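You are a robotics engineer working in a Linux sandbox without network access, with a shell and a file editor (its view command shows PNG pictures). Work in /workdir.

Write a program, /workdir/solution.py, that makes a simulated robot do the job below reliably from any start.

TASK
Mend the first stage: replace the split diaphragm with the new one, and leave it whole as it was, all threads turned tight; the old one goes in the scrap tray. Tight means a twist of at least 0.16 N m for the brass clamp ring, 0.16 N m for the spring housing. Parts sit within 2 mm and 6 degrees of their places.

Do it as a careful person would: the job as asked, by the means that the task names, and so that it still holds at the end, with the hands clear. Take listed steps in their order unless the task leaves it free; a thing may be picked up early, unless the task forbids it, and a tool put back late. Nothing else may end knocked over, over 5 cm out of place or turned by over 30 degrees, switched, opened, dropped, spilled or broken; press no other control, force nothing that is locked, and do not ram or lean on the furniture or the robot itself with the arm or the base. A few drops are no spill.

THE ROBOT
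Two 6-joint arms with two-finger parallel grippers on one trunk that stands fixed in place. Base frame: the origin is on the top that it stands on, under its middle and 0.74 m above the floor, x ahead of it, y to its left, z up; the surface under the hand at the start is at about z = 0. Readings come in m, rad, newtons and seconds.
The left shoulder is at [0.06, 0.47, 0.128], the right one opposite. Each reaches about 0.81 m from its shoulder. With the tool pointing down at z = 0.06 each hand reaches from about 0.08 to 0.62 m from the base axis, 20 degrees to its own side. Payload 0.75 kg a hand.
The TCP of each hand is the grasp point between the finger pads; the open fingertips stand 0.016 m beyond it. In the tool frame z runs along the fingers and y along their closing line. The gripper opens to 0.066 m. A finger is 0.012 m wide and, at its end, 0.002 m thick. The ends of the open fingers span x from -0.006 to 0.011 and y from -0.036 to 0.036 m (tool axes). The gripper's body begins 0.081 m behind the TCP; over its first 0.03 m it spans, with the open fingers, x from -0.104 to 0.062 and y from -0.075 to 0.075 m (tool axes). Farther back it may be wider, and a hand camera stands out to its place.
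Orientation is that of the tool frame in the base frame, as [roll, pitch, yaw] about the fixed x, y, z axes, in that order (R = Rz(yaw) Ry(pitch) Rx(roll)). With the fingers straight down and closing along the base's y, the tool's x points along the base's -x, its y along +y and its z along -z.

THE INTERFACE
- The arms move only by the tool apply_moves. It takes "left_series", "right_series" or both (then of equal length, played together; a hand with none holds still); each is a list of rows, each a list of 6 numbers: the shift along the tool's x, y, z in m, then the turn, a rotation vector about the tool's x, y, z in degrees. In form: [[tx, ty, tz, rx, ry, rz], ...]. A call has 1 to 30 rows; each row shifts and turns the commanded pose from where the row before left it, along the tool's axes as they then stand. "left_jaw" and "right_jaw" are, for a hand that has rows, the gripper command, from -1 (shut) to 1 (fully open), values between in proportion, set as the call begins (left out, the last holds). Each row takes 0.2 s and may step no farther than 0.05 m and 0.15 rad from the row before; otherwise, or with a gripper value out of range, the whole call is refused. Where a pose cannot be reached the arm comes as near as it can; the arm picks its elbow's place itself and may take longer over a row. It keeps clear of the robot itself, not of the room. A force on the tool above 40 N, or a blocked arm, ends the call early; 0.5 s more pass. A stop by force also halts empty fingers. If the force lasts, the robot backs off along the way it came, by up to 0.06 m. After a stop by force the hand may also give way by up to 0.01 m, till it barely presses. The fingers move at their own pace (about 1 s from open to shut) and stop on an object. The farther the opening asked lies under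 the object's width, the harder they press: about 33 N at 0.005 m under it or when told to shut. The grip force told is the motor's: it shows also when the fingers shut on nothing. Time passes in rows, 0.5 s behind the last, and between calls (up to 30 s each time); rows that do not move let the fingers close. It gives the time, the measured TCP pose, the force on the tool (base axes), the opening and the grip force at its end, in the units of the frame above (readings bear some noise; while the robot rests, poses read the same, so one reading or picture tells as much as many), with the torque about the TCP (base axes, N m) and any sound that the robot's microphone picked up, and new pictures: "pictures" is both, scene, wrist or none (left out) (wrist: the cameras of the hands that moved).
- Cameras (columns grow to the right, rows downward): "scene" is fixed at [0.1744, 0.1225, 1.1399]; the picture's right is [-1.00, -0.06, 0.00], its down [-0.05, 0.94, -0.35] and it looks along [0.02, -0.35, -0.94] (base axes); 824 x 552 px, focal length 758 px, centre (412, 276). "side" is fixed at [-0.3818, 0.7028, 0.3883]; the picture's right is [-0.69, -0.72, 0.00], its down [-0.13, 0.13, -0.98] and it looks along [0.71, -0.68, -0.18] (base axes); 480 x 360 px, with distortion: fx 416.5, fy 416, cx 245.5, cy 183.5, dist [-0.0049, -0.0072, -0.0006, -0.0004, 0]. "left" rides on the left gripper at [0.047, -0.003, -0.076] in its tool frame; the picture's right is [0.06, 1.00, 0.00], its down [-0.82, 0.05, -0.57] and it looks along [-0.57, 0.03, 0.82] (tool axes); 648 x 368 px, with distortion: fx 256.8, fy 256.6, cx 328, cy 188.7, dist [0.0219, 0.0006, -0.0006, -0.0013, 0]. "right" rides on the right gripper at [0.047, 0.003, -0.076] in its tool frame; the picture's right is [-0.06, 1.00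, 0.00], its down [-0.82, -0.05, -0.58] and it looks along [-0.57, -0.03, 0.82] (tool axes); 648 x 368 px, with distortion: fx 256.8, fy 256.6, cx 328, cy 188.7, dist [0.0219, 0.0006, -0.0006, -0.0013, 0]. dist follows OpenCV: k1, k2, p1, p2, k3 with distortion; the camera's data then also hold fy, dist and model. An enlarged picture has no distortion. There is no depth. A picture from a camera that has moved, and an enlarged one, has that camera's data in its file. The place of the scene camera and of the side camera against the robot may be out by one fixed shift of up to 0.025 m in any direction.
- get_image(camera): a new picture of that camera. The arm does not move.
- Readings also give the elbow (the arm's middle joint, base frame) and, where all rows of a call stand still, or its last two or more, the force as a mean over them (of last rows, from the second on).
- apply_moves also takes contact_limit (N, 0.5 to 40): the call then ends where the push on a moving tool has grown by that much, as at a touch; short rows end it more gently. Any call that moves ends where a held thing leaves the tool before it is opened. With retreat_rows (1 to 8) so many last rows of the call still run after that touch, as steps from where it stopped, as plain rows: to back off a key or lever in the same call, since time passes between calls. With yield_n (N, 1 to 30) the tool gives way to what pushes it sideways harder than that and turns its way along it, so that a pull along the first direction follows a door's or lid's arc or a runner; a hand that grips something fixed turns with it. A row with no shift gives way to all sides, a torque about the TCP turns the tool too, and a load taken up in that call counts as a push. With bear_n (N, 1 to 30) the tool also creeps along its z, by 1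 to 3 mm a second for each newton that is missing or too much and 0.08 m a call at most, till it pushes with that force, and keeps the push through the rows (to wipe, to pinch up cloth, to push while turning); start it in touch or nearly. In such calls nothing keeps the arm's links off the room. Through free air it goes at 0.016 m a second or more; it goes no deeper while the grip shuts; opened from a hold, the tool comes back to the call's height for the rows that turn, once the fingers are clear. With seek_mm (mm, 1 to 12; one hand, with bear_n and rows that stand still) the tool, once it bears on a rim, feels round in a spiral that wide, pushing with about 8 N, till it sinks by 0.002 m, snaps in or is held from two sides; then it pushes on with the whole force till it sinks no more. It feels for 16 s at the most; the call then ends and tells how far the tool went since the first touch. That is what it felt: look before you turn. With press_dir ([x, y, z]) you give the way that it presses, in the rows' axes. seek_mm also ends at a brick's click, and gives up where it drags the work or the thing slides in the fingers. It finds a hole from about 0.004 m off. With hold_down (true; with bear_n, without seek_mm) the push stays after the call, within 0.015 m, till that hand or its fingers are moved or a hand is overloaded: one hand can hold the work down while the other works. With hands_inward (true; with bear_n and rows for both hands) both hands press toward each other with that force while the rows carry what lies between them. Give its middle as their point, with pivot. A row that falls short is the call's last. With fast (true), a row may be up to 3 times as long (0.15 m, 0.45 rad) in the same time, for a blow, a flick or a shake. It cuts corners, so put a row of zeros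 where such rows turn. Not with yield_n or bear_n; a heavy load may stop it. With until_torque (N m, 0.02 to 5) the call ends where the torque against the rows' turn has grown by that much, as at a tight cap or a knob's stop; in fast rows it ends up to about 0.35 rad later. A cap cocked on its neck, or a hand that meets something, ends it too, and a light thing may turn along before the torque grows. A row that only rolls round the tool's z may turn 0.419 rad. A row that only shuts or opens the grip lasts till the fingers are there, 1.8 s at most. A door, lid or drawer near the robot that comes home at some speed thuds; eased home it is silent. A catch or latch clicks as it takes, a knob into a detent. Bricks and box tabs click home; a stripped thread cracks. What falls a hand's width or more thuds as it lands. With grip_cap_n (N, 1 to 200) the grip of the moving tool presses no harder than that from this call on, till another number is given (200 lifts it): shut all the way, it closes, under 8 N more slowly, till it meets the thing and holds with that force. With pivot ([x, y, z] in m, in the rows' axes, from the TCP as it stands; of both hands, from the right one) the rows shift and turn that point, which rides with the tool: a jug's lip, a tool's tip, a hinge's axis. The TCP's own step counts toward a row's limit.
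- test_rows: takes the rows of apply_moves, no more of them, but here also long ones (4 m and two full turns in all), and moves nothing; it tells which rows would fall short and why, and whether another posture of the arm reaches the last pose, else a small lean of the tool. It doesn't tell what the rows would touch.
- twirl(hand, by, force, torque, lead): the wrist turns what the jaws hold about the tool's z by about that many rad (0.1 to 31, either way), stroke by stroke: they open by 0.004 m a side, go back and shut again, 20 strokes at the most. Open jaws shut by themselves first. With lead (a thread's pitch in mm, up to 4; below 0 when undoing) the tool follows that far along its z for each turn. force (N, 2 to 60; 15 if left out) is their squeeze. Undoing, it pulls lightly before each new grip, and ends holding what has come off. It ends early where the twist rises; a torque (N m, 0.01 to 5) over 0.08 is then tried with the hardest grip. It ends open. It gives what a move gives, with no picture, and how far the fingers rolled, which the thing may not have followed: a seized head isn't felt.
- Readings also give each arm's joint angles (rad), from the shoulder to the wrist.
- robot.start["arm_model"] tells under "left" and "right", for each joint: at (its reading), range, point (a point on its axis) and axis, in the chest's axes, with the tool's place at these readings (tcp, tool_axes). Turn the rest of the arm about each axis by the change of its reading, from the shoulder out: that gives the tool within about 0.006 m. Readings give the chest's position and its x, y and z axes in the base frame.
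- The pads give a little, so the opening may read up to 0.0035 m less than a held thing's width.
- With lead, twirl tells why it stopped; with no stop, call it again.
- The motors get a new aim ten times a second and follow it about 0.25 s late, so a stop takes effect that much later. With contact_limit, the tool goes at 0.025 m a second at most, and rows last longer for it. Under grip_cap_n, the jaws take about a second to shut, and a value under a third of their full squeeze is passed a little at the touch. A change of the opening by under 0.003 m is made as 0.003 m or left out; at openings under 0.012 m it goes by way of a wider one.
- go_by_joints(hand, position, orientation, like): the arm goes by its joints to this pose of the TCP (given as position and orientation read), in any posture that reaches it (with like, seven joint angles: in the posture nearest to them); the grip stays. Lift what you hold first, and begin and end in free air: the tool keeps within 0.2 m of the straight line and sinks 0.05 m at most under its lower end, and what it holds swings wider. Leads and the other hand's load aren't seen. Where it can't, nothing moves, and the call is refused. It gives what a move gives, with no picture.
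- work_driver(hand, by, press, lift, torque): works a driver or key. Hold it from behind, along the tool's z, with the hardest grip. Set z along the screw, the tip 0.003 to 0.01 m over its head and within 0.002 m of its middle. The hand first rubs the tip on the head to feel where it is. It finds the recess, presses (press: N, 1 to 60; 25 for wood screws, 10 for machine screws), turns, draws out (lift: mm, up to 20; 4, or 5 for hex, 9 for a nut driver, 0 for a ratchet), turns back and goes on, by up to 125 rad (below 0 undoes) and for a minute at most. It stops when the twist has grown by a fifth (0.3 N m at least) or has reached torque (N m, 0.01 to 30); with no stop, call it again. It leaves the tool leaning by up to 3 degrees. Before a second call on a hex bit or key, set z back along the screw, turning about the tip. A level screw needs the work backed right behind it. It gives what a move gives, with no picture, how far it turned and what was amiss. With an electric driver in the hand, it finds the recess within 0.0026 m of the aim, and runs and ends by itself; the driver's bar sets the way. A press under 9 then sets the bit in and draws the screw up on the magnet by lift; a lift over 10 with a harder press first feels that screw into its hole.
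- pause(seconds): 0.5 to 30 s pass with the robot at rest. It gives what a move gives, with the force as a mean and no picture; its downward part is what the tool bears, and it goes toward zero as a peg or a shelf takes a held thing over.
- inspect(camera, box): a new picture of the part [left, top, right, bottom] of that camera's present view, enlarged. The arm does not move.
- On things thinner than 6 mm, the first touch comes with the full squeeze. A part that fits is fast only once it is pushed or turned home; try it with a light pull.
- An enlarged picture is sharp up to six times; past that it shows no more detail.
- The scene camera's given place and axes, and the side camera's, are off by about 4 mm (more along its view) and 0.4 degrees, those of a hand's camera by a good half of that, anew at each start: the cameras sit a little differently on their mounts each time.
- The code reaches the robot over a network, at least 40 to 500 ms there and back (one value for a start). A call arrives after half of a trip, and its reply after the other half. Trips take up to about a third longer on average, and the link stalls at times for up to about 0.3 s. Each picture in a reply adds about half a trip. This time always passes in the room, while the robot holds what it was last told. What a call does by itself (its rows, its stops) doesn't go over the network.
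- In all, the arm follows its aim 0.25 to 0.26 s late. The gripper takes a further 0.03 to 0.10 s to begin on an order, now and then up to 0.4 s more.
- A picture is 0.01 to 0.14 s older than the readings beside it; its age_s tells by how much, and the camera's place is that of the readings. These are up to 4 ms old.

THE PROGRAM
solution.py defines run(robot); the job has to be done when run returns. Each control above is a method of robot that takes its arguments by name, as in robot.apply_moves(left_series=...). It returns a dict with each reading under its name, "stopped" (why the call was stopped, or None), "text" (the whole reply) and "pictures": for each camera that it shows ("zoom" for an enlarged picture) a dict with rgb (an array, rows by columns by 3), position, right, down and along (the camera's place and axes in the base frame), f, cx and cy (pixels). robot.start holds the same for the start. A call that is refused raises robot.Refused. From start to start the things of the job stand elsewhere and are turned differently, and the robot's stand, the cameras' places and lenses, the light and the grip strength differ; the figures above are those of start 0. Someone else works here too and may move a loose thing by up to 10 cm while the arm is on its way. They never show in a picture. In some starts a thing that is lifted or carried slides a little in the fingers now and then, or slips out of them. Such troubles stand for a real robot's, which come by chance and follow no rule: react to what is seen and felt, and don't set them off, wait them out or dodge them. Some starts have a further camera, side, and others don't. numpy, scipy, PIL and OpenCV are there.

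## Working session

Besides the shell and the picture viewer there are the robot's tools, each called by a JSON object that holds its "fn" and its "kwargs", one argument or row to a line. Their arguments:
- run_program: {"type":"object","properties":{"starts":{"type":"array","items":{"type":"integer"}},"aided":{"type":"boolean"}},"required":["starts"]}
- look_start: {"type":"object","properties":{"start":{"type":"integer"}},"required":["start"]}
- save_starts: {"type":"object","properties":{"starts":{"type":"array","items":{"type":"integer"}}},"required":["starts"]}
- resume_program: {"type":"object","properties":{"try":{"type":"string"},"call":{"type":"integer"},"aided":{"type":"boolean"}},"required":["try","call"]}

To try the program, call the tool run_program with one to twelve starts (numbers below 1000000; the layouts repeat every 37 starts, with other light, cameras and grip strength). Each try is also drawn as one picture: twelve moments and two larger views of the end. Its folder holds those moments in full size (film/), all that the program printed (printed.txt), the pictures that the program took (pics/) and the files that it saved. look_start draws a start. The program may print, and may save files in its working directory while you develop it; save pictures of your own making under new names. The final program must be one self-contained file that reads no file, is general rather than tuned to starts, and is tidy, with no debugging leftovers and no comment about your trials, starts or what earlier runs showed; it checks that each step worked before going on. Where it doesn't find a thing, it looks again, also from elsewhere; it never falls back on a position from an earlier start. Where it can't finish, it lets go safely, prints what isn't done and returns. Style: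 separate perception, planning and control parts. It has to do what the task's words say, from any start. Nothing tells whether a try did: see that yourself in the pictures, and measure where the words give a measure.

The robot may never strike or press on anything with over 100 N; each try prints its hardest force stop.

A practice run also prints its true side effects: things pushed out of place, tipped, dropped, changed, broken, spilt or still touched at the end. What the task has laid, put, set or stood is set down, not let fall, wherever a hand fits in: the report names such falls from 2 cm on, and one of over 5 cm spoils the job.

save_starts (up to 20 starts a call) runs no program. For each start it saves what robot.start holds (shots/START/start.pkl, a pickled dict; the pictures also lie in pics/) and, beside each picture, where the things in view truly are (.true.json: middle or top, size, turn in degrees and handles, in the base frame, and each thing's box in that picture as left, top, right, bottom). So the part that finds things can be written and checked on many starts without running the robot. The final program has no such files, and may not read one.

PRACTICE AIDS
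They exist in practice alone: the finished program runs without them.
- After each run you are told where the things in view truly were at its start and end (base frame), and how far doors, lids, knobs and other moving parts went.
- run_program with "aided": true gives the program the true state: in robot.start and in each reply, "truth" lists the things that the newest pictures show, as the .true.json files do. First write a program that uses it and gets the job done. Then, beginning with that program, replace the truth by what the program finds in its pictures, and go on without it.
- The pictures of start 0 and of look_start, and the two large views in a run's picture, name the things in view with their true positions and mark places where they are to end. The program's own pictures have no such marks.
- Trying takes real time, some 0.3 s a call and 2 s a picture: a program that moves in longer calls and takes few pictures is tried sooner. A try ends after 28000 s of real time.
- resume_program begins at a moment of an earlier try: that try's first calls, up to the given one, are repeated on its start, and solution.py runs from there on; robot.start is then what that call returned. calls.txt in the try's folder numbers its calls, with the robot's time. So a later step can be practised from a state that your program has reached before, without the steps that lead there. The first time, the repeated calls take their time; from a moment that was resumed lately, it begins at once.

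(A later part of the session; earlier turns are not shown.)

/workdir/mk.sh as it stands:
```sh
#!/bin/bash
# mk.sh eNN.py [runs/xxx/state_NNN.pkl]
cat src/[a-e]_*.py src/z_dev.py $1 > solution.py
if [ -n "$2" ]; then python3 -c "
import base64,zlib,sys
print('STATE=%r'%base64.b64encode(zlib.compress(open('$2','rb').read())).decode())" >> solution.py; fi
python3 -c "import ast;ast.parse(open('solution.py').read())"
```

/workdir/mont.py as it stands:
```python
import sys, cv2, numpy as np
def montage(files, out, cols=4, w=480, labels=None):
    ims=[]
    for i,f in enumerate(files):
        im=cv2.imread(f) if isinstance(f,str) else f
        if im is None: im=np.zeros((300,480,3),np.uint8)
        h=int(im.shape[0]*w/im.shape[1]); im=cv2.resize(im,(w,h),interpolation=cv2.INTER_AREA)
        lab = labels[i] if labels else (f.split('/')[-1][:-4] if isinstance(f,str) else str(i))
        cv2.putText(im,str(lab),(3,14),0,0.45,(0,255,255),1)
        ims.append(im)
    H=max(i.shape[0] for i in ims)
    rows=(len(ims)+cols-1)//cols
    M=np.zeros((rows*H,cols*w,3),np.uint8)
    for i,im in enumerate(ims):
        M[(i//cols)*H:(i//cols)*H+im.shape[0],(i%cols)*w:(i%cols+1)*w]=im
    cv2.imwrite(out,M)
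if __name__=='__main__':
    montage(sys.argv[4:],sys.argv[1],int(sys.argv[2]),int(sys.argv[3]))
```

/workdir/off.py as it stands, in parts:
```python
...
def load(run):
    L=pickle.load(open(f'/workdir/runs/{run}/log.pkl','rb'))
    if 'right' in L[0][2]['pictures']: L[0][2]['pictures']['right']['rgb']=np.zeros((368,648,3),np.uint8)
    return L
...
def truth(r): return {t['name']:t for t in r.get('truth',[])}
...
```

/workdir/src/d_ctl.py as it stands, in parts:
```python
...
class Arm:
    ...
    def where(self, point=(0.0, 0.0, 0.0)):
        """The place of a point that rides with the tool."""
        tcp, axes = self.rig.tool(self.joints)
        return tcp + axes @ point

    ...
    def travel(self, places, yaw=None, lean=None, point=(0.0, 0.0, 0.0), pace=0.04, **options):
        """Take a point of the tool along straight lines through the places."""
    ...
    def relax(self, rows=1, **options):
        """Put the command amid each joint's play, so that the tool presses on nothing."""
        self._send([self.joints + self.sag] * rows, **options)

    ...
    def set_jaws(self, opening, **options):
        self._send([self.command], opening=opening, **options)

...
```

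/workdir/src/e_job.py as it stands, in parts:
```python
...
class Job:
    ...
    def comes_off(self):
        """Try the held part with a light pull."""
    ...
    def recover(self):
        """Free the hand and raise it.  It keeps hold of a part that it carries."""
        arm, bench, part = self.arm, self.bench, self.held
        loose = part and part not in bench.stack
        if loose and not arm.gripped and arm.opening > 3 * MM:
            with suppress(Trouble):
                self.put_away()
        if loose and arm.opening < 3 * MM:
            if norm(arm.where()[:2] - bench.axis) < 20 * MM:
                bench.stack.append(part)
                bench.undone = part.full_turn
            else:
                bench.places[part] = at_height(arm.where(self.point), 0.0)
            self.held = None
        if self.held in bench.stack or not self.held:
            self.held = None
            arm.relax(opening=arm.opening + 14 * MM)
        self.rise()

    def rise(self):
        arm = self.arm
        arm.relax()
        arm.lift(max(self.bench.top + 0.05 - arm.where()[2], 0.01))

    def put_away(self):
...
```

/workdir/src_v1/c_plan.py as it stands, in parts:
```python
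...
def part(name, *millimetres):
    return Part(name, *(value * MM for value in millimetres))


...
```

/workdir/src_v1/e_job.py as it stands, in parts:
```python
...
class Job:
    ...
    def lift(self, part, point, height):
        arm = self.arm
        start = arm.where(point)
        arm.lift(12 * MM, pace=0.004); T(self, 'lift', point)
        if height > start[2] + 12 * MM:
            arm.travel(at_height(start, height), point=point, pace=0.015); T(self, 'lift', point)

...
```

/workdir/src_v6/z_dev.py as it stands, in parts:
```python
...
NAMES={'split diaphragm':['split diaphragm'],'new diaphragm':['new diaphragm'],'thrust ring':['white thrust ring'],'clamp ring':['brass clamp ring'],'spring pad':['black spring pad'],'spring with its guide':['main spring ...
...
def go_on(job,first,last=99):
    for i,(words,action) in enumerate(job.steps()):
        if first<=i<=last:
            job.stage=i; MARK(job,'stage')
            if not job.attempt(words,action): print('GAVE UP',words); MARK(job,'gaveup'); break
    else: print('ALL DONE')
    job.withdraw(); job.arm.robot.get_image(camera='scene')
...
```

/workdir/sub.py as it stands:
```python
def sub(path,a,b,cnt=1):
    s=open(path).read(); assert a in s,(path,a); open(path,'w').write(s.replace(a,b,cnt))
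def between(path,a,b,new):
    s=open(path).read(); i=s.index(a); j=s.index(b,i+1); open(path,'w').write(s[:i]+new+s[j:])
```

```bash
cd /workdir && python3 - <<'E'
from off import *
import collections
S=collections.defaultdict(dict)
for d in sorted(sum([glob.glob(f'runs/{a}_*') for a in ('028','030','036','038')],[])):
    for f in pickle.load(open(d+'/fits.pkl','rb')):
        if 'in_hand' in f['by']:
            k=(d[5:],f['n']); s=S[f['part']]; s[k]=max(s.get(k,0),f['share'])
for p,s in S.items(): print(p,[(k,round(float(v),2)) for k,v in sorted(s.items(),key=lambda kv:kv[1])[:4]])
E
for d in runs/0{28,30,36,38}_*; do n=$(grep -c "comes_off.lift" $d/out.txt); [ $n -gt 2 ] && echo $d $n; done
```

```text
spring housing [(('028_start16', 428), 0.21), (('028_start16', 429), 0.26), (('028_start18', 424), 0.3), (('028_start13', 406), 0.5)]
spring with its guide [(('028_start18', 78), 0.36), (('028_start19', 428), 0.65), (('036_start49', 389), 0.66), (('036_start86', 392), 0.67)]
spring pad [(('028_start13', 104), 0.36), (('028_start13', 105), 0.37), (('028_start13', 109), 0.47), (('036_start86', 358), 0.6)]
clamp ring [(('036_start49', 144), 0.66), (('028_start18', 299), 0.67), (('028_start5', 285), 0.68), (('030_start44', 276), 0.68)]
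thrust ring [(('030_start50', 260), 0.63), (('030_start40', 248), 0.65), (('028_start5', 259), 0.65), (('036_start87', 270), 0.66)]
split diaphragm [(('028_start19', 191), 0.58), (('036_start86', 193), 0.58), (('036_start49', 190), 0.61), (('028_start14', 203), 0.63)]
new diaphragm [(('030_start40', 217), 0.65), (('036_start88', 217), 0.67), (('030_start44', 220), 0.67), (('028_start15', 230), 0.67)]
runs/028_start15 4
runs/028_start2 4
runs/036_start87 4
```

```bash
cd /workdir && for d in 036_start87 028_start2 028_start15; do awk '/comes_off.lift/{c++; if(p ~ /comes_off.lift/){print pp; print p; print; k=9; next}} k>0{print; k--} {pp=p; p=$0}' runs/$d/out.txt | grep -v " fit " | cut -c1-130 | head -12; echo; done
```

```text
#148 pick.unscrew.roll t=214 p=[ 282.7 -357.3   86.3] tilt=[ 0.7 -1. ] j6=-2.87 F=[2, 3, 0] Tz=0.0 w=38.2 
#149 unscrew.comes_off.lift t=215 p=[ 281.8 -357.7   88.4] tilt=[ 0.6 -0.9] j6=-2.88 F=[0, 1, -6] Tz=-0.06 w=38.2 
#150 unscrew.comes_off.lift t=216 p=[ 282.8 -357.5   86.2] tilt=[ 0.6 -1.2] j6=-2.88 F=[2, -1, 12] Tz=0.06 w=38.2 
#151 unscrew.regrip.relax t=217 p=[ 282.4 -357.1   85.1] tilt=[ 0.4 -1.2] j6=-2.87 F=[2, 0, -1] Tz=-0.01 w=50.1 
#152 unscrew.regrip.roll t=221 tips=[ 281.5 -358.7   89.4] tilt=[ 0.4 -1.2] j6=2.87 F=[1, 0, -2] Tz=0.04 w=50.1 
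#153 unscrew.regrip.travel t=222 tips=[ 281.2 -359.4   91.5] tilt=[-0.2  0.3] j6=2.86 F=[-2, -2, 2] Tz=0.01 w=50.1 
#155 grip.approach.step t=224 tips=[ 281.2 -357.7   90.8] tilt=[-0.2  0.2] j6=2.86 F=[0, 0, 2] Tz=0.04 w=50.1 
#156 regrip.grip.relax t=225 tips=[ 281.4 -357.8   90.5] tilt=[-0.2  0.2] j6=2.86 F=[-1, 0, 0] Tz=-0.02 w=38.2 
#157 pick.unscrew.roll t=229 p=[ 281.9 -357.4   86.9] tilt=[-0.3  0.1] j6=-2.86 F=[0, -2, -2] Tz=-0.06 w=38.2 
#158 unscrew.comes_off.lift t=230 p=[ 281.9 -356.8   90. ] tilt=[-0.1  0. ] j6=-2.87 F=[0, 1, -9] Tz=-0.02 w=38.2 
#159 take_off.pick.lift t=231 p=[ 282.2 -357.   103.6] tilt=[0.  0.1] j6=-2.88 F=[0, 1, -7] Tz=-0.04 w=38.2 

#139 pick.unscrew.roll t=216 p=[ 281.2 -312.6   86.4] tilt=[-0.6  0.4] j6=-2.87 F=[1, -1, 0] Tz=-0.03 w=38.0 
#140 unscrew.comes_off.lift t=217 p=[ 281.2 -312.1   88.4] tilt=[-0.7  0.6] j6=-2.88 F=[1, 0, -6] Tz=-0.01 w=38.0 
#141 unscrew.comes_off.lift t=218 p=[ 281.5 -311.7   86.3] tilt=[-0.7  0.5] j6=-2.88 F=[-4, -2, 8] Tz=-0.01 w=37.8 
#142 unscrew.regrip.relax t=220 p=[ 281.4 -312.    85.4] tilt=[-0.8  0.7] j6=-2.88 F=[-2, -2, -3] Tz=-0.04 w=49.8 
#143 unscrew.regrip.roll t=224 tips=[ 281.1 -312.6   87.1] tilt=[-0.9  0.7] j6=2.87 F=[2, 0, -1] Tz=0.02 w=49.8 
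#144 unscrew.regrip.travel t=225 tips=[ 280.5 -313.8   90.4] tilt=[-0.4  0.5] j6=2.87 F=[2, 2, 4] Tz=0.03 w=49.8 
#146 grip.approach.step t=227 tips=[ 280.5 -313.5   90.1] tilt=[-0.4  0.4] j6=2.87 F=[2, 0, 3] Tz=0.02 w=49.8 
#147 grip.approach.step t=228 tips=[ 279.9 -311.7   89.9] tilt=[-0.2  0.2] j6=2.88 F=[1, -1, 3] Tz=0.04 w=49.8 
#148 regrip.grip.relax t=229 tips=[ 280.4 -312.    89.9] tilt=[-0.3  0.2] j6=2.88 F=[0, 0, 0] Tz=0.04 w=38.2 
#149 pick.unscrew.roll t=233 p=[ 280.8 -312.    87.1] tilt=[-0.4  0.3] j6=-2.87 F=[1, -1, 0] Tz=-0.01 w=38.2 
#150 unscrew.comes_off.lift t=235 p=[ 281.2 -311.1   92.5] tilt=[-0.2  0.2] j6=-2.88 F=[2, 2, -5] Tz=0.01 w=38.2 

#49 pick.unscrew.roll t=82 p=[ 291.8 -326.9   78.1] tilt=[-1.1  0.2] j6=-2.86 F=[0, -1, -1] Tz=0.02 w=48.1 
#50 unscrew.comes_off.lift t=83 p=[ 291.4 -327.    80.2] tilt=[-1.2  0.4] j6=-2.87 F=[2, 0, -8] Tz=0.02 w=48.1 
#51 unscrew.comes_off.lift t=84 p=[ 291.7 -326.6   77.9] tilt=[-1.2  0.4] j6=-2.87 F=[2, -1, 10] Tz=0.04 w=48.1 
#52 unscrew.regrip.relax t=85 p=[ 290.7 -327.    77.8] tilt=[-1.2  0.5] j6=-2.87 F=[-2, -1, -2] Tz=0.06 w=60.1 
#53 unscrew.regrip.roll t=89 tips=[ 290.6 -327.3   92.1] tilt=[-1.2  0.7] j6=2.87 F=[0, -1, -1] Tz=0.04 w=60.1 
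#54 unscrew.regrip.travel t=90 tips=[ 290.9 -327.7   94.2] tilt=[-0.2  0.4] j6=2.86 F=[2, 3, 4] Tz=0.0 w=60.1 
#56 grip.approach.step t=92 tips=[ 290.4 -327.    93.5] tilt=[-0.1  0.3] j6=2.86 F=[2, 1, 4] Tz=0.04 w=60.1 
#57 regrip.grip.relax t=93 tips=[ 290.4 -327.2   93.4] tilt=[-0.2  0.3] j6=2.86 F=[1, 1, 1] Tz=-0.02 w=48.1 
#58 pick.unscrew.roll t=97 p=[ 291.8 -326.3   79.2] tilt=[-0.2  0.2] j6=-2.87 F=[0, 0, -1] Tz=0.01 w=48.1 
#59 unscrew.comes_off.lift t=99 p=[ 291.4 -326.    82.3] tilt=[-0.2  0.2] j6=-2.88 F=[0, 1, -8] Tz=0.01 w=48.1 
#60 take_off.pick.lift t=100 p=[ 290.7 -326.8   94.8] tilt=[-0.1  0.2] j6=-2.88 F=[0, 0, -9] Tz=0.01 w=48.1 
```

```bash
cd /workdir && cat > e31.py <<'E'
def tru(r,part):
    r.get_image(camera='right'); t=r.truth[NAMES[part.name][0]]; b=r.truth['first stage body']['centre']
    return [round((t['centre'][0]-b[0])*1e3),round((t['centre'][1]-b[1])*1e3),round(t['foot_top_z'][0]*1e3)],t['tilt']
_pick=Job.pick; DONE=set(); RNG=None
def pick(job,part):
    _pick(job,part); arm=job.arm
    if part in DONE or RNG.random()<0.35: DONE.add(part); return
    DONE.add(part); dz=RNG.choice([-0.006,0.0,0.005]); side=RNG.choice([0.0,0.0,0.004])
    arm.travel(arm.where(job.point)+[-side,side,dz],point=job.point); z=arm.where(job.point)[2]; w=arm.gripped
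    arm.set_jaws(w+0.004); arm.set_jaws(0.0); arm.set_jaws(0.0); arm.gripped=w
    print('>> drop',part.name,'#',arm.robot.n,'from',round(z*1e3),'side',side,'w',round(arm.opening*1e3),tru(arm.robot,part))
    arm.relax()
Job.pick=pick
def main(r):
    global RNG
    RNG=np.random.default_rng(int(abs(r.start['right_position'][0])*1e4+abs(r.start['right_position'][2])*1e5))
    import builtins; globals()['TRIES']=4
    job=Job(r); r.job=job; go_on(job,0,6)
E
./mk.sh e31.py
```

```text
(no output)
```

{"fn": "run_program", "kwargs": {
  "starts": [77,1,2,4,5,6],
  "aided": true
}}

```text
start 77: the program ran to its end; ended at 831 s after 727 calls; force stops 0; side effects: none; picture: runs/047_start77/film.png
truly, at the start (base frame, m): first stage body middle [0.285, -0.335, 0.045], turned -83.0 degrees; new diaphragm middle [0.308, -0.487, 0.023], turned -81.0 degrees; spring housing middle [0.285, -0.335, 0.108], turned -83.0 degrees; reducer scrap top [0.309, -0.126, 0.004], turned -87.0 degrees; first stage leaflet middle [0.506, -0.318, 0.133], turned -85.0 degrees; orange towel middle [0.247, 0.31, 0.019], its own corners [[0.218, 0.262, 0.003], [0.162, 0.346, 0.003], [0.197, 0.359, 0.04], [0.371, 0.226, 0.003]], 36% lying open; new part board middle [0.304, -0.487, 0.009], turned -81.0 degrees; scrap tray middle [0.309, -0.126, 0.011], turned -87.0 degrees
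truly, at the end (base frame, m): first stage body middle [0.285, -0.335, 0.045], turned -83.0 degrees; new diaphragm middle [0.308, -0.487, 0.023], turned -81.0 degrees; black spring pad middle [0.283, -0.336, 0.103], turned -83.0 degrees; main spring middle [0.28, -0.337, 0.116], turned -88.0 degrees; red spring guide middle [0.277, -0.339, 0.131], turned -89.0 degrees; brass clamp ring middle [0.285, -0.335, 0.091], turned -83.0 degrees; spring housing middle [0.217, -0.047, 0.036], turned 4.0 degrees; reducer scrap top [0.309, -0.126, 0.004], turned -87.0 degrees; scrap tray middle [0.309, -0.126, 0.011], turned -87.0 degrees; first stage leaflet middle [0.506, -0.318, 0.133], turned -85.0 degrees; orange towel middle [0.247, 0.31, 0.019], its own corners [[0.218, 0.262, 0.003], [0.162, 0.346, 0.003], [0.197, 0.359, 0.04], [0.371, 0.226, 0.003]], 36% lying open; new part board middle [0.304, -0.487, 0.009], turned -81.0 degrees

start 1: the program ran to its end; ended at 359 s after 287 calls; force stops 0; side effects: none; picture: runs/047_start1/film.png
truly, at the start (base frame, m): first stage body middle [0.291, -0.348, 0.045], turned -81.0 degrees; new diaphragm middle [0.314, -0.532, 0.023], turned -89.0 degrees; spring housing middle [0.291, -0.348, 0.108], turned -81.0 degrees; reducer scrap top [0.319, -0.114, 0.004], turned -79.0 degrees; first stage leaflet middle [0.508, -0.288, 0.133], turned -93.0 degrees; orange towel middle [0.247, 0.31, 0.019], its own corners [[0.218, 0.262, 0.003], [0.162, 0.346, 0.003], [0.197, 0.359, 0.04], [0.371, 0.226, 0.003]], 36% lying open; scrap tray middle [0.319, -0.114, 0.011], turned -79.0 degrees; new part board middle [0.31, -0.532, 0.009], turned -89.0 degrees
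truly, at the end (base frame, m): first stage body middle [0.291, -0.348, 0.045], turned -81.0 degrees; new diaphragm middle [0.314, -0.532, 0.023], turned -89.0 degrees; white thrust ring middle [0.173, -0.221, 0.004], turned -42.0 degrees; brass clamp ring middle [0.131, -0.164, 0.009], turned 45.0 degrees; spring housing middle [0.19, -0.094, 0.036], turned 6.0 degrees; split diaphragm middle [0.309, -0.112, 0.01], turned -19.0 degrees; reducer scrap top [0.319, -0.115, 0.004], turned -79.0 degrees; scrap tray middle [0.319, -0.115, 0.011], turned -79.0 degrees; orange towel middle [0.247, 0.31, 0.019], its own corners [[0.218, 0.262, 0.003], [0.162, 0.346, 0.003], [0.197, 0.359, 0.04], [0.371, 0.226, 0.003]], 36% lying open; first stage leaflet middle [0.508, -0.288, 0.133], turned -93.0 degrees

start 2: the program ran to its end; ended at 1165 s after 953 calls; force stops 0; side effects: none; picture: runs/047_start2/film.png
truly, at the start (base frame, m): first stage body middle [0.275, -0.31, 0.045], turned -82.0 degrees; new diaphragm middle [0.299, -0.526, 0.023], turned -57.0 degrees; spring housing middle [0.275, -0.31, 0.108], turned -82.0 degrees; reducer scrap top [0.311, -0.133, 0.004], turned -91.0 degrees; orange towel middle [0.248, 0.31, 0.019], its own corners [[0.218, 0.262, 0.003], [0.162, 0.346, 0.003], [0.197, 0.359, 0.04], [0.371, 0.225, 0.003]], 36% lying open; first stage leaflet middle [0.505, -0.304, 0.133], turned -98.0 degrees; scrap tray middle [0.311, -0.133, 0.011], turned -91.0 degrees; new part board middle [0.296, -0.528, 0.009], turned -57.0 degrees
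truly, at the end (base frame, m): first stage body middle [0.275, -0.31, 0.045], turned -82.0 degrees; new diaphragm middle [0.299, -0.526, 0.023], turned -57.0 degrees; white thrust ring middle [0.115, -0.278, 0.004], turned -49.0 degrees; black spring pad middle [0.143, -0.188, 0.009], turned -42.0 degrees; main spring middle [0.124, -0.239, 0.014], turned -47.0 degrees; red spring guide middle [0.124, -0.239, 0.03], turned -45.0 degrees; brass clamp ring middle [0.185, -0.148, 0.009], turned 27.0 degrees; spring housing middle [0.194, -0.079, 0.036], turned -169.0 degrees; split diaphragm middle [0.273, -0.309, 0.095], turned -80.0 degrees; reducer scrap top [0.311, -0.133, 0.004], turned -91.0 degrees; scrap tray middle [0.311, -0.133, 0.011], turned -91.0 degrees; first stage leaflet middle [0.505, -0.304, 0.133], turned -98.0 degrees; orange towel middle [0.248, 0.31, 0.019], its own corners [[0.218, 0.262, 0.003], [0.162, 0.346, 0.003], [0.197, 0.359, 0.04], [0.371, 0.225, 0.003]], 36% lying open; new part board middle [0.296, -0.528, 0.009], turned -57.0 degrees

start 4: the program ran to its end; ended at 671 s after 604 calls; force stops 0; side effects: none; picture: runs/047_start4/film.png
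truly, at the start (base frame, m): first stage body middle [0.268, -0.306, 0.045], turned -88.0 degrees; new diaphragm middle [0.317, -0.534, 0.023], turned -112.0 degrees; spring housing middle [0.268, -0.306, 0.108], turned -88.0 degrees; reducer scrap top [0.315, -0.132, 0.004], turned -84.0 degrees; first stage leaflet middle [0.512, -0.342, 0.133], turned -83.0 degrees; orange towel middle [0.247, 0.31, 0.019], its own corners [[0.218, 0.262, 0.003], [0.162, 0.346, 0.003], [0.197, 0.359, 0.04], [0.371, 0.226, 0.003]], 36% lying open; new part board middle [0.313, -0.533, 0.009], turned -112.0 degrees; scrap tray middle [0.315, -0.132, 0.011], turned -84.0 degrees
truly, at the end (base frame, m): first stage body middle [0.267, -0.306, 0.045], turned -87.0 degrees; new diaphragm middle [0.317, -0.534, 0.023], turned -112.0 degrees; white thrust ring middle [0.267, -0.306, 0.092], turned -87.0 degrees; black spring pad middle [0.262, -0.303, 0.107], turned -90.0 degrees; main spring middle [0.252, -0.297, 0.116], turned -95.0 degrees; red spring guide middle [0.128, -0.214, 0.007], turned -64.0 degrees; brass clamp ring middle [0.267, -0.306, 0.091], turned -87.0 degrees; spring housing middle [0.273, -0.029, 0.036], turned 12.0 degrees; split diaphragm middle [0.268, -0.306, 0.092], turned -87.0 degrees; reducer scrap top [0.315, -0.132, 0.004], turned -84.0 degrees; orange towel middle [0.247, 0.31, 0.019], its own corners [[0.218, 0.262, 0.003], [0.162, 0.346, 0.003], [0.197, 0.359, 0.04], [0.371, 0.226, 0.003]], 36% lying open; new part board middle [0.313, -0.533, 0.009], turned -112.0 degrees; first stage leaflet middle [0.512, -0.342, 0.133], turned -83.0 degrees; scrap tray middle [0.315, -0.132, 0.011], turned -84.0 degrees

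start 5: the program ran to its end; ended at 1027 s after 763 calls; force stops 0; side effects: none; picture: runs/047_start5/film.png
truly, at the start (base frame, m): first stage body middle [0.283, -0.334, 0.045], turned -102.0 degrees; new diaphragm middle [0.271, -0.535, 0.023], turned -109.0 degrees; spring housing middle [0.283, -0.334, 0.108], turned -102.0 degrees; reducer scrap top [0.32, -0.135, 0.004], turned -82.0 degrees; first stage leaflet middle [0.493, -0.335, 0.133], turned -91.0 degrees; orange towel middle [0.247, 0.31, 0.019], its own corners [[0.218, 0.262, 0.003], [0.162, 0.346, 0.003], [0.197, 0.359, 0.04], [0.371, 0.226, 0.003]], 36% lying open; new part board middle [0.268, -0.534, 0.009], turned -109.0 degrees
truly, at the end (base frame, m): first stage body middle [0.282, -0.334, 0.045], turned -101.0 degrees; new diaphragm middle [0.271, -0.535, 0.023], turned -109.0 degrees; black spring pad middle [0.283, -0.333, 0.103], turned -100.0 degrees; main spring middle [0.283, -0.334, 0.116], turned -98.0 degrees; red spring guide middle [0.141, -0.259, 0.007], turned -64.0 degrees; brass clamp ring middle [0.282, -0.334, 0.091], turned -101.0 degrees; spring housing middle [0.254, -0.05, 0.036], turned 2.0 degrees; reducer scrap top [0.32, -0.135, 0.004], turned -82.0 degrees; new part board middle [0.268, -0.534, 0.009], turned -109.0 degrees; orange towel middle [0.247, 0.31, 0.019], its own corners [[0.218, 0.262, 0.003], [0.162, 0.346, 0.003], [0.197, 0.359, 0.04], [0.371, 0.226, 0.003]], 36% lying open; first stage leaflet middle [0.493, -0.335, 0.133], turned -91.0 degrees

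start 6: the program ran to its end; ended at 916 s after 679 calls; force stops 0; side effects: none; picture: runs/047_start6/film.png
truly, at the start (base frame, m): first stage body middle [0.278, -0.3, 0.045], turned -110.0 degrees; new diaphragm middle [0.309, -0.493, 0.023], turned -101.0 degrees; spring housing middle [0.278, -0.3, 0.108], turned -110.0 degrees; reducer scrap top [0.303, -0.123, 0.004], turned -87.0 degrees; first stage leaflet middle [0.502, -0.268, 0.133], turned -95.0 degrees; orange towel middle [0.248, 0.31, 0.019], its own corners [[0.218, 0.262, 0.003], [0.162, 0.346, 0.003], [0.197, 0.359, 0.04], [0.371, 0.225, 0.003]], 36% lying open; new part board middle [0.305, -0.492, 0.009], turned -101.0 degrees; scrap tray middle [0.303, -0.123, 0.011], turned -87.0 degrees
truly, at the end (base frame, m): first stage body middle [0.277, -0.3, 0.045], turned -110.0 degrees; new diaphragm middle [0.309, -0.493, 0.023], turned -101.0 degrees; black spring pad middle [0.273, -0.301, 0.104], turned -109.0 degrees; main spring middle [0.261, -0.306, 0.116], turned -90.0 degrees; red spring guide middle [0.174, -0.154, 0.007], turned 110.0 degrees; brass clamp ring middle [0.277, -0.3, 0.091], turned -110.0 degrees; spring housing middle [0.068, -0.315, 0.023], turned 44.0 degrees; split diaphragm middle [0.278, -0.299, 0.092], turned -109.0 degrees; reducer scrap top [0.303, -0.123, 0.004], turned -87.0 degrees; scrap tray middle [0.303, -0.123, 0.011], turned -87.0 degrees; first stage leaflet middle [0.502, -0.268, 0.133], turned -95.0 degrees; orange towel middle [0.248, 0.31, 0.019], its own corners [[0.218, 0.262, 0.003], [0.162, 0.346, 0.003], [0.197, 0.359, 0.04], [0.371, 0.225, 0.003]], 36% lying open; new part board middle [0.305, -0.492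, 0.009], turned -101.0 degrees
```

```bash
cd /workdir; cat > ds.sh <<'E'
#!/bin/bash
for d in runs/$1_start*; do echo "--- $d"; grep -h ">> \|Trying to\|Traceback\|GAVE UP\|ALL DONE\|MOVED first" $d/out.txt | sed 's/Trying to [^:]*: /   T: /; s/it slipped out.*/slip/; s/it is nowhere.*/nowhere/; s/spring with its guide/spring/' | uniq -c | cut -c6-110; done
E
chmod +x ds.sh; ./ds.sh 047
```

```text
--- runs/047_start1
 1 >> drop spring housing # 56 from 152 side 0.0 w 0 ([0, 0, 78], 0)
 1    T: slip
 1 >> drop spring pad # 120 from 107 side 0.0 w 0 ([0, -1, 94], 0)
 1    T: slip
 1 >> drop clamp ring # 181 from 118 side 0.0 w 0 ([0, 0, 87], 0)
 1    T: slip
 1 >> drop split diaphragm # 250 from 104 side 0.0 w 0 ([0, -1, 85], 10)
 1    T: slip
 1 ALL DONE
--- runs/047_start2
 1 >> drop spring # 78 from 119 side 0.0 w 18 ([0, -1, 101], 0)
 1    T: it does not come to stand where it was to.
 1 >> drop spring pad # 116 from 116 side 0.0 w 0 ([0, -1, 94], 0)
 1    T: slip
 1 >> drop clamp ring # 180 from 118 side 0.0 w 0 ([0, 0, 87], 0)
 1    T: slip
 1 >> drop thrust ring # 226 from 114 side 0.0 w 0 ([0, -1, 88], 0)
 1    T: slip
 1 >> drop split diaphragm # 269 from 98 side 0.004 w 0 ([-2, 1, 83], 17)
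 1    T: slip
 3    T: nowhere
 1 GAVE UP put the split diaphragm in the scrap tray
 1 Traceback (most recent call last):
--- runs/047_start4
 1 >> drop spring housing # 61 from 144 side 0.004 w 0 ([0, 0, 78], 0)
 1    T: slip
 1 >> drop spring # 104 from 132 side 0.0 w 18 ([0, 0, 102], 0)
 1    T: it was not to be made out between the fingers.
 3    T: nowhere
 1 GAVE UP take off the spring
--- runs/047_start5
 1 >> drop spring housing # 60 from 146 side 0.0 w 0 ([0, 0, 78], 0)
 1    T: slip
 1 >> drop spring # 104 from 126 side 0.0 w 18 ([1, 1, 101], 0)
 1    T: it was not to be made out between the fingers.
 3    T: nowhere
 1 GAVE UP take off the spring
--- runs/047_start6
 1 >> drop spring housing # 63 from 158 side 0.0 w 0 ([-209, -15, -17], 105)
 1    T: slip
 3    T: nowhere
 1 GAVE UP take off the spring housing
 1 Traceback (most recent call last):
--- runs/047_start77
 1 >> drop spring housing # 63 from 158 side 0.0 w 0 ([0, 0, 78], 0)
 1    T: slip
 1 >> drop spring # 104 from 133 side 0.0 w 0 ([-5, -2, 99], 12)
 1    T: slip
 3    T: nowhere
 1 GAVE UP take off the spring
 1 Traceback (most recent call last):
```

```bash
cd /workdir && grep -A12 Traceback runs/047_start6/out.txt | tail -6 | cut -c1-160;  grep -B2 Traceback runs/047_start6/out.txt | cut -c1-260; grep "^Trouble\|Error\|Trouble:" runs/047_start*/out.txt | cut -c1-150; awk '/T.*slipped/{k=1} k' runs/047_start6/out.txt | grep "outline\| fit " | cut -c1-175 | head -24
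```

```text
  File "solution.py", line 1723, in go_on
    job.withdraw(); job.arm.robot.get_image(camera='scene')
    ~~~~~~~~~~~~^^
  File "solution.py", line 1627, in withdraw
    self.arm.lift(0.06)
    ~~~~~~~~~~~~~^^^^^^
#677 withdraw.lift t=915 tips=[ 261.5 -220.2  300.4] tilt=[ 0.6 30.5] j6=0.92 F=[-8, -6, -6] Tz=-0.12 w=65.5 right hand out of reach, approached as far as the arm can: row 4 (row 4: joint 5 at its end (1 is at the shoulder); short by 0.014 m and 0.0 rad)
#678 withdraw.lift t=916 tips=[ 261.6 -220.2  300.8] tilt=[ 0.6 30.5] j6=0.92 F=[-9, -5, -9] Tz=-0.08 w=65.5 
Traceback (most recent call last):
runs/047_start2/out.txt:<run_path>.Trouble: the arm stopped: out of reach
runs/047_start6/out.txt:<run_path>.Trouble: the arm stopped: out of reach
runs/047_start77/out.txt:<run_path>.Trouble: the arm stopped: out of reach
  #71 fit locate.sight_on_body.sight spring housi d=[-3.6 -4.4 -0.1] at [ 272.8 -304.7   78.3] tilt=[0.1 0.3] share=0.12 | spring [68, -315, -17] y44 t105 ; first [277, -300, 
  #72 fit locate.sight_on_body.sight spring housi d=[-1.  -2.6 -1.4] at [ 275.5 -302.9   82. ] tilt=[-0.3 -2.5] share=0.13 | spring [68, -315, -17] y44 t105 ; first [277, -300
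  #74 outline [[0.305, -0.123, 4.74]] | scrap [303, -123, 0] y-87 t0 ; first [277, -300, 0] y-110 t0 ; spring [68, -315, -17] y44 t105
  #76 outline [[0.291, -0.448, 2.46], [0.252, -0.256, 4.26]] | scrap [303, -123, 0] y-87 t0 ; first [277, -300, 0] y-110 t0 ; spring [68, -315, -17] y44 t105
  #77 fit search.sight_lying_housing.fit_best spring housi d=[ 5.5 -2.1 -0. ] at [ 245.4 -282.9   16.5] tilt=[ 98.1 -35.7] share=0.69 | spring [68, -315, -17] y44 t105 ; first
  #78 fit locate.search.sight spring housi d=[ 3.8  5.  -0.3] at [ 262.2 -329.3   17.2] tilt=[0.1 0.1] share=0.20 | spring [68, -315, -17] y44 t105 ; first [277, -300, 0] y-11
  #79 fit locate.search.sight spring housi d=[ 2.2 -1.1  0.1] at [ 268.6 -193.4    0.1] tilt=[-0.1  0.1] share=0.12 | spring [68, -315, -17] y44 t105 ; first [277, -300, 0] y-
  #80 fit locate.search.sight spring housi d=[ 0.3  3.6 -0.3] at [ 296.8 -224.7   17.2] tilt=[-0.1  0.1] share=0.07 | spring [68, -315, -17] y44 t105 ; first [277, -300, 0] y-
  #82 outline [[0.401, -0.436, 4.56], [0.44, -0.214, 3.12], [0.404, -0.397, 4.5]] | scrap [303, -123, 0] y-87 t0 ; first [277, -300, 0] y-110 t0 ; spring [68, -315, -17] y44 t
  #83 fit search.sight_lying_housing.fit_best spring housi d=[ -8.8 -10.7   0.1] at [ 402.8 -223.7   16.6] tilt=[  -4.1 -107.2] share=0.32 | spring [68, -315, -17] y44 t105 ; 
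  #83 fit search.sight_lying_housing.fit_best spring housi d=[-1.8 -9.4 -0. ] at [ 409.9 -224.4   16.5] tilt=[   5.3 -106.8] share=0.15 | spring [68, -315, -17] y44 t105 ; fir
  #83 fit search.sight_lying_housing.fit_best spring housi d=[-8.9 -8.1  0.3] at [ 402.9 -219.1   16.8] tilt=[ -11.2 -106.3] share=0.35 | spring [68, -315, -17] y44 t105 ; fir
  #83 fit search.sight_lying_housing.fit_best spring housi d=[-8.2 11.4 -0. ] at [ 403.6 -205.5   16.5] tilt=[  14.6 -107.5] share=0.26 | spring [68, -315, -17] y44 t105 ; fir
  #83 fit search.sight_lying_housing.fit_best spring housi d=[-1.1 -7.7  0.2] at [ 410.9 -216.8   16.7] tilt=[ -14.8 -106.2] share=0.19 | spring [68, -315, -17] y44 t105 ; fir
  #83 fit search.sight_lying_housing.fit_best spring housi d=[-9.3 10.7 -0.1] at [ 402.8 -208.1   16.4] tilt=[  14.1 -106. ] share=0.25 | spring [68, -315, -17] y44 t105 ; fir
  #83 fit search.sight_lying_housing.fit_best spring housi d=[-1.8 -6.9 -0.1] at [ 410.6 -214.1   16.4] tilt=[ -19.2 -104. ] share=0.17 | spring [68, -315, -17] y44 t105 ; fir
  #84 fit locate.search.sight spring housi d=[ 4.3 -1.8  0. ] at [ 394.3 -200.     0. ] tilt=[ 0.1 -0.1] share=0.31 | spring [68, -315, -17] y44 t105 ; first [277, -300, 0] y-
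  #85 fit locate.search.sight spring housi d=[ 0.6 -0.   0.2] at [ 312.6 -192.3    0.2] tilt=[ 0.1 -0.3] share=0.16 | spring [68, -315, -17] y44 t105 ; first [277, -300, 0] y-
  #86 fit locate.search.sight spring housi d=[ 0.3 -2.1 -0.2] at [ 370.3 -430.4   -0.2] tilt=[0.2 0.2] share=0.11 | spring [68, -315, -17] y44 t105 ; first [277, -300, 0] y-11
  #88 outline [[0.256, -0.253, 1.26]] | scrap [303, -123, 0] y-87 t0 ; first [277, -300, 0] y-110 t0 ; spring [68, -315, -17] y44 t105
  #89 fit search.sight_lying_housing.fit_best spring housi d=[ 6.6 -6.9 -0.4] at [ 271.2 -232.9   16.1] tilt=[-99.   27.1] share=0.18 | spring [68, -315, -17] y44 t105 ; first
  #89 fit search.sight_lying_housing.fit_best spring housi d=[ 7.6 -7.3  0.4] at [ 270.4 -232.7   16.9] tilt=[-98.5  24.1] share=0.19 | spring [68, -315, -17] y44 t105 ; first
  #89 fit search.sight_lying_housing.fit_best spring housi d=[ 5.7 -6.2 -0.6] at [ 272.2 -232.9   15.9] tilt=[-96.6  33.3] share=0.16 | spring [68, -315, -17] y44 t105 ; first
  #89 fit search.sight_lying_housing.fit_best spring housi d=[-6.6 -3.3 -0.1] at [ 254.3 -228.4   16.4] tilt=[-105.1   14.7] share=0.12 | spring [68, -315, -17] y44 t105 ; fir
```

```bash
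cd /workdir && python3 - <<'E'
from sub import *
sub('src/e_job.py',"""    def rise(self):
        arm = self.arm
        arm.relax()
        arm.lift(max(self.bench.top + 0.05 - arm.where()[2], 0.01))
""","""    def rise(self, over=0.05):
        arm = self.arm
        arm.relax()
        arm.lift(max(self.bench.top + over - arm.where()[2], 0.0))
""")
sub('src/e_job.py',"""        self.rise()
        self.arm.lift(0.06)
""","""        self.rise(0.11)
""")
E
grep " fit .*lying\|outline\|hover" runs/047_start6/out.txt | grep -v "^#[0-6]\?[0-9] " | awk '/fit/{ if (match($0,/at \[ *[0-9.]+/)) {x=substr($0,RSTART+4,RLENGTH-4)+0; if (x<140) print}} /outline/{ if ($0 ~ /\[0\.0|\[0\.1[0-3]/) print} /hover/{print}' | cut -c1-150 | head -14; ls runs/047_start6/*_zoom.png | sed -n 12,60p | xargs -n1 basename | tr '\n' ' '; grep "look_round" runs/047_start6/out.txt | sed -n 3,16p | cut -c1-100
```

```text
  #124 outline [[0.127, -0.42, 2.22], [0.223, -0.333, 1.62]] | scrap [303, -123, 0] y-87 t0 ; first [277, -300, 0] y-110 t0 ; spring [68, -315, -17] y
  #135 outline [[0.101, -0.396, 2.64], [0.143, -0.438, 5.34]] | scrap [303, -123, 0] y-87 t0 ; first [277, -300, 0] y-110 t0 ; spring [68, -315, -17] 
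  #136 fit search.sight_lying_housing.fit_best spring housi d=[-6.5 -5.7  0.1] at [  69.6 -387.9   16.6] tilt=[-50.  -91.2] share=0.08 | spring [68, -
  #136 fit search.sight_lying_housing.fit_best spring housi d=[-4.5 -4.  -0.4] at [  70.7 -387.9   16.1] tilt=[-42.1 -96.1] share=0.09 | spring [68, -
  #136 fit search.sight_lying_housing.fit_best spring housi d=[-2.2 -7.3 -0. ] at [  74.9 -387.7   16.5] tilt=[-56.2 -87.5] share=0.07 | spring [68, -
  #136 fit search.sight_lying_housing.fit_best spring housi d=[-4.  -2.2 -0. ] at [  70.5 -387.9   16.5] tilt=[-37.4 -99.7] share=0.08 | spring [68, -
  #136 fit search.sight_lying_housing.fit_best spring housi d=[ 1.3 -8.8  0.1] at [  79.5 -387.7   16.6] tilt=[-61.  -83.9] share=0.07 | spring [68, -
  #136 fit search.sight_lying_housing.fit_best spring housi d=[-11.9  -9.6  -0.1] at [  61.9 -397.1   16.4] tilt=[-28.3 -98.3] share=0.07 | spring [68
  #136 fit search.sight_lying_housing.fit_best spring housi d=[ 8.3 -9.8 -0.5] at [  87.8 -387.1   16. ] tilt=[-69.8 -78.5] share=0.08 | spring [68, -
  #327 outline [[0.13, -0.423, 2.22], [0.223, -0.333, 1.62]] | scrap [303, -123, 0] y-87 t0 ; first [277, -300, 0] y-110 t0 ; spring [68, -315, -17] y
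  #338 outline [[0.11, -0.405, 5.58], [0.143, -0.438, 5.34]] | scrap [303, -123, 0] y-87 t0 ; first [277, -300, 0] y-110 t0 ; spring [68, -315, -17] y
  #525 outline [[0.13, -0.42, 2.22], [0.223, -0.336, 1.62]] | scrap [303, -123, 0] y-87 t0 ; first [277, -300, 0] y-110 t0 ; spring [68, -315, -17] y4
  #536 outline [[0.104, -0.399, 2.52], [0.143, -0.435, 5.34]] | scrap [303, -123, 0] y-87 t0 ; first [277, -300, 0] y-110 t0 ; spring [68, -315, -17] 
  #537 fit search.sight_lying_housing.fit_best spring housi d=[-1.4 -5.5  0. ] at [  79.5 -387.8   16.5] tilt=[-60.9 -86. ] share=0.09 | spring [68, -
c070_zoom.png c071_zoom.png c072_zoom.png c076_zoom.png c077_zoom.png c078_zoom.png c079_zoom.png c080_zoom.png c082_zoom.png c083_zoom.png c084_zoom.png c085_zoom.png c086_zoom.png c088_zoom.png c089_zoom.png c090_zoom.png c091_zoom.png c092_zoom.png c094_zoom.png c095_zoom.png c096_zoom.png c097_zoom.png c098_zoom.png c100_zoom.png c101_zoom.png c102_zoom.png c103_zoom.png c104_zoom.png c106_zoom.png c107_zoom.png c108_zoom.png c109_zoom.png c111_zoom.png c112_zoom.png c113_zoom.png c114_zoom.png c115_zoom.png c117_zoom.png c118_zoom.png c119_zoom.png c120_zoom.png c121_zoom.png c122_zoom.png c124_zoom.png c125_zoom.png c126_zoom.png c127_zoom.png c128_zoom.png c130_zoom.png #13 look_round.go_over.travel t=22 tips=[ 266.4 -102.   249.4] tilt=[0.2 4.3] j6=1.10 F=[-8, -10, -7
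#73 look_round.go_over.travel t=118 tips=[ 269.8 -121.4  243.6] tilt=[-0.5 -0.4] j6=1.10 F=[-5, -10,
#75 look_round.go_over.travel t=120 tips=[ 265.6 -300.3  244.6] tilt=[0.6 4.1] j6=0.71 F=[7, 6, 4] T
#81 look_round.go_over.travel t=127 tips=[ 275.  -300.1  245.8] tilt=[  0.1 -15.5] j6=0.88 F=[6, 5, 
#87 look_round.go_over.travel t=134 tips=[ 262.6 -300.3  244.2] tilt=[-0.2 25.8] j6=0.64 F=[-8, -3, 
#93 look_round.go_over.travel t=141 tips=[ 262.4 -300.4  246.6] tilt=[-0.1 30.7] j6=0.62 F=[-8, -3, 
#99 look_round.go_over.travel t=148 tips=[ 268.2 -471.1  247.2] tilt=[0.6 3.9] j6=0.05 F=[6, 1, 5] T
#105 look_round.go_over.travel t=156 tips=[ 267.7 -127.   236.6] tilt=[-1.1  4.2] j6=1.07 F=[-6, -10
#110 look_round.go_over.travel t=163 tips=[ 271.2 -469.2  246.9] tilt=[  0.8 -16.2] j6=0.05 F=[5, 2,
#116 look_round.go_over.travel t=171 tips=[ 273.7 -125.4  241. ] tilt=[ -1.2 -15.7] j6=1.20 F=[-4, -
#123 look_round.go_over.travel t=181 tips=[ 260.2 -467.8  245. ] tilt=[ 1.3 25. ] j6=0.06 F=[-7, 1, 
#129 look_round.go_over.travel t=188 tips=[ 267.2 -130.8  238.2] tilt=[-0.6 24.9] j6=1.02 F=[-8, -11
#134 look_round.go_over.travel t=195 tips=[ 259.  -468.8  251.5] tilt=[ 0.9 30.3] j6=0.05 F=[6, 1, 2
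#140 look_round.go_over.travel t=202 tips=[ 262.1 -129.2  240.2] tilt=[-1.  30.3] j6=1.03 F=[-9, -11
```

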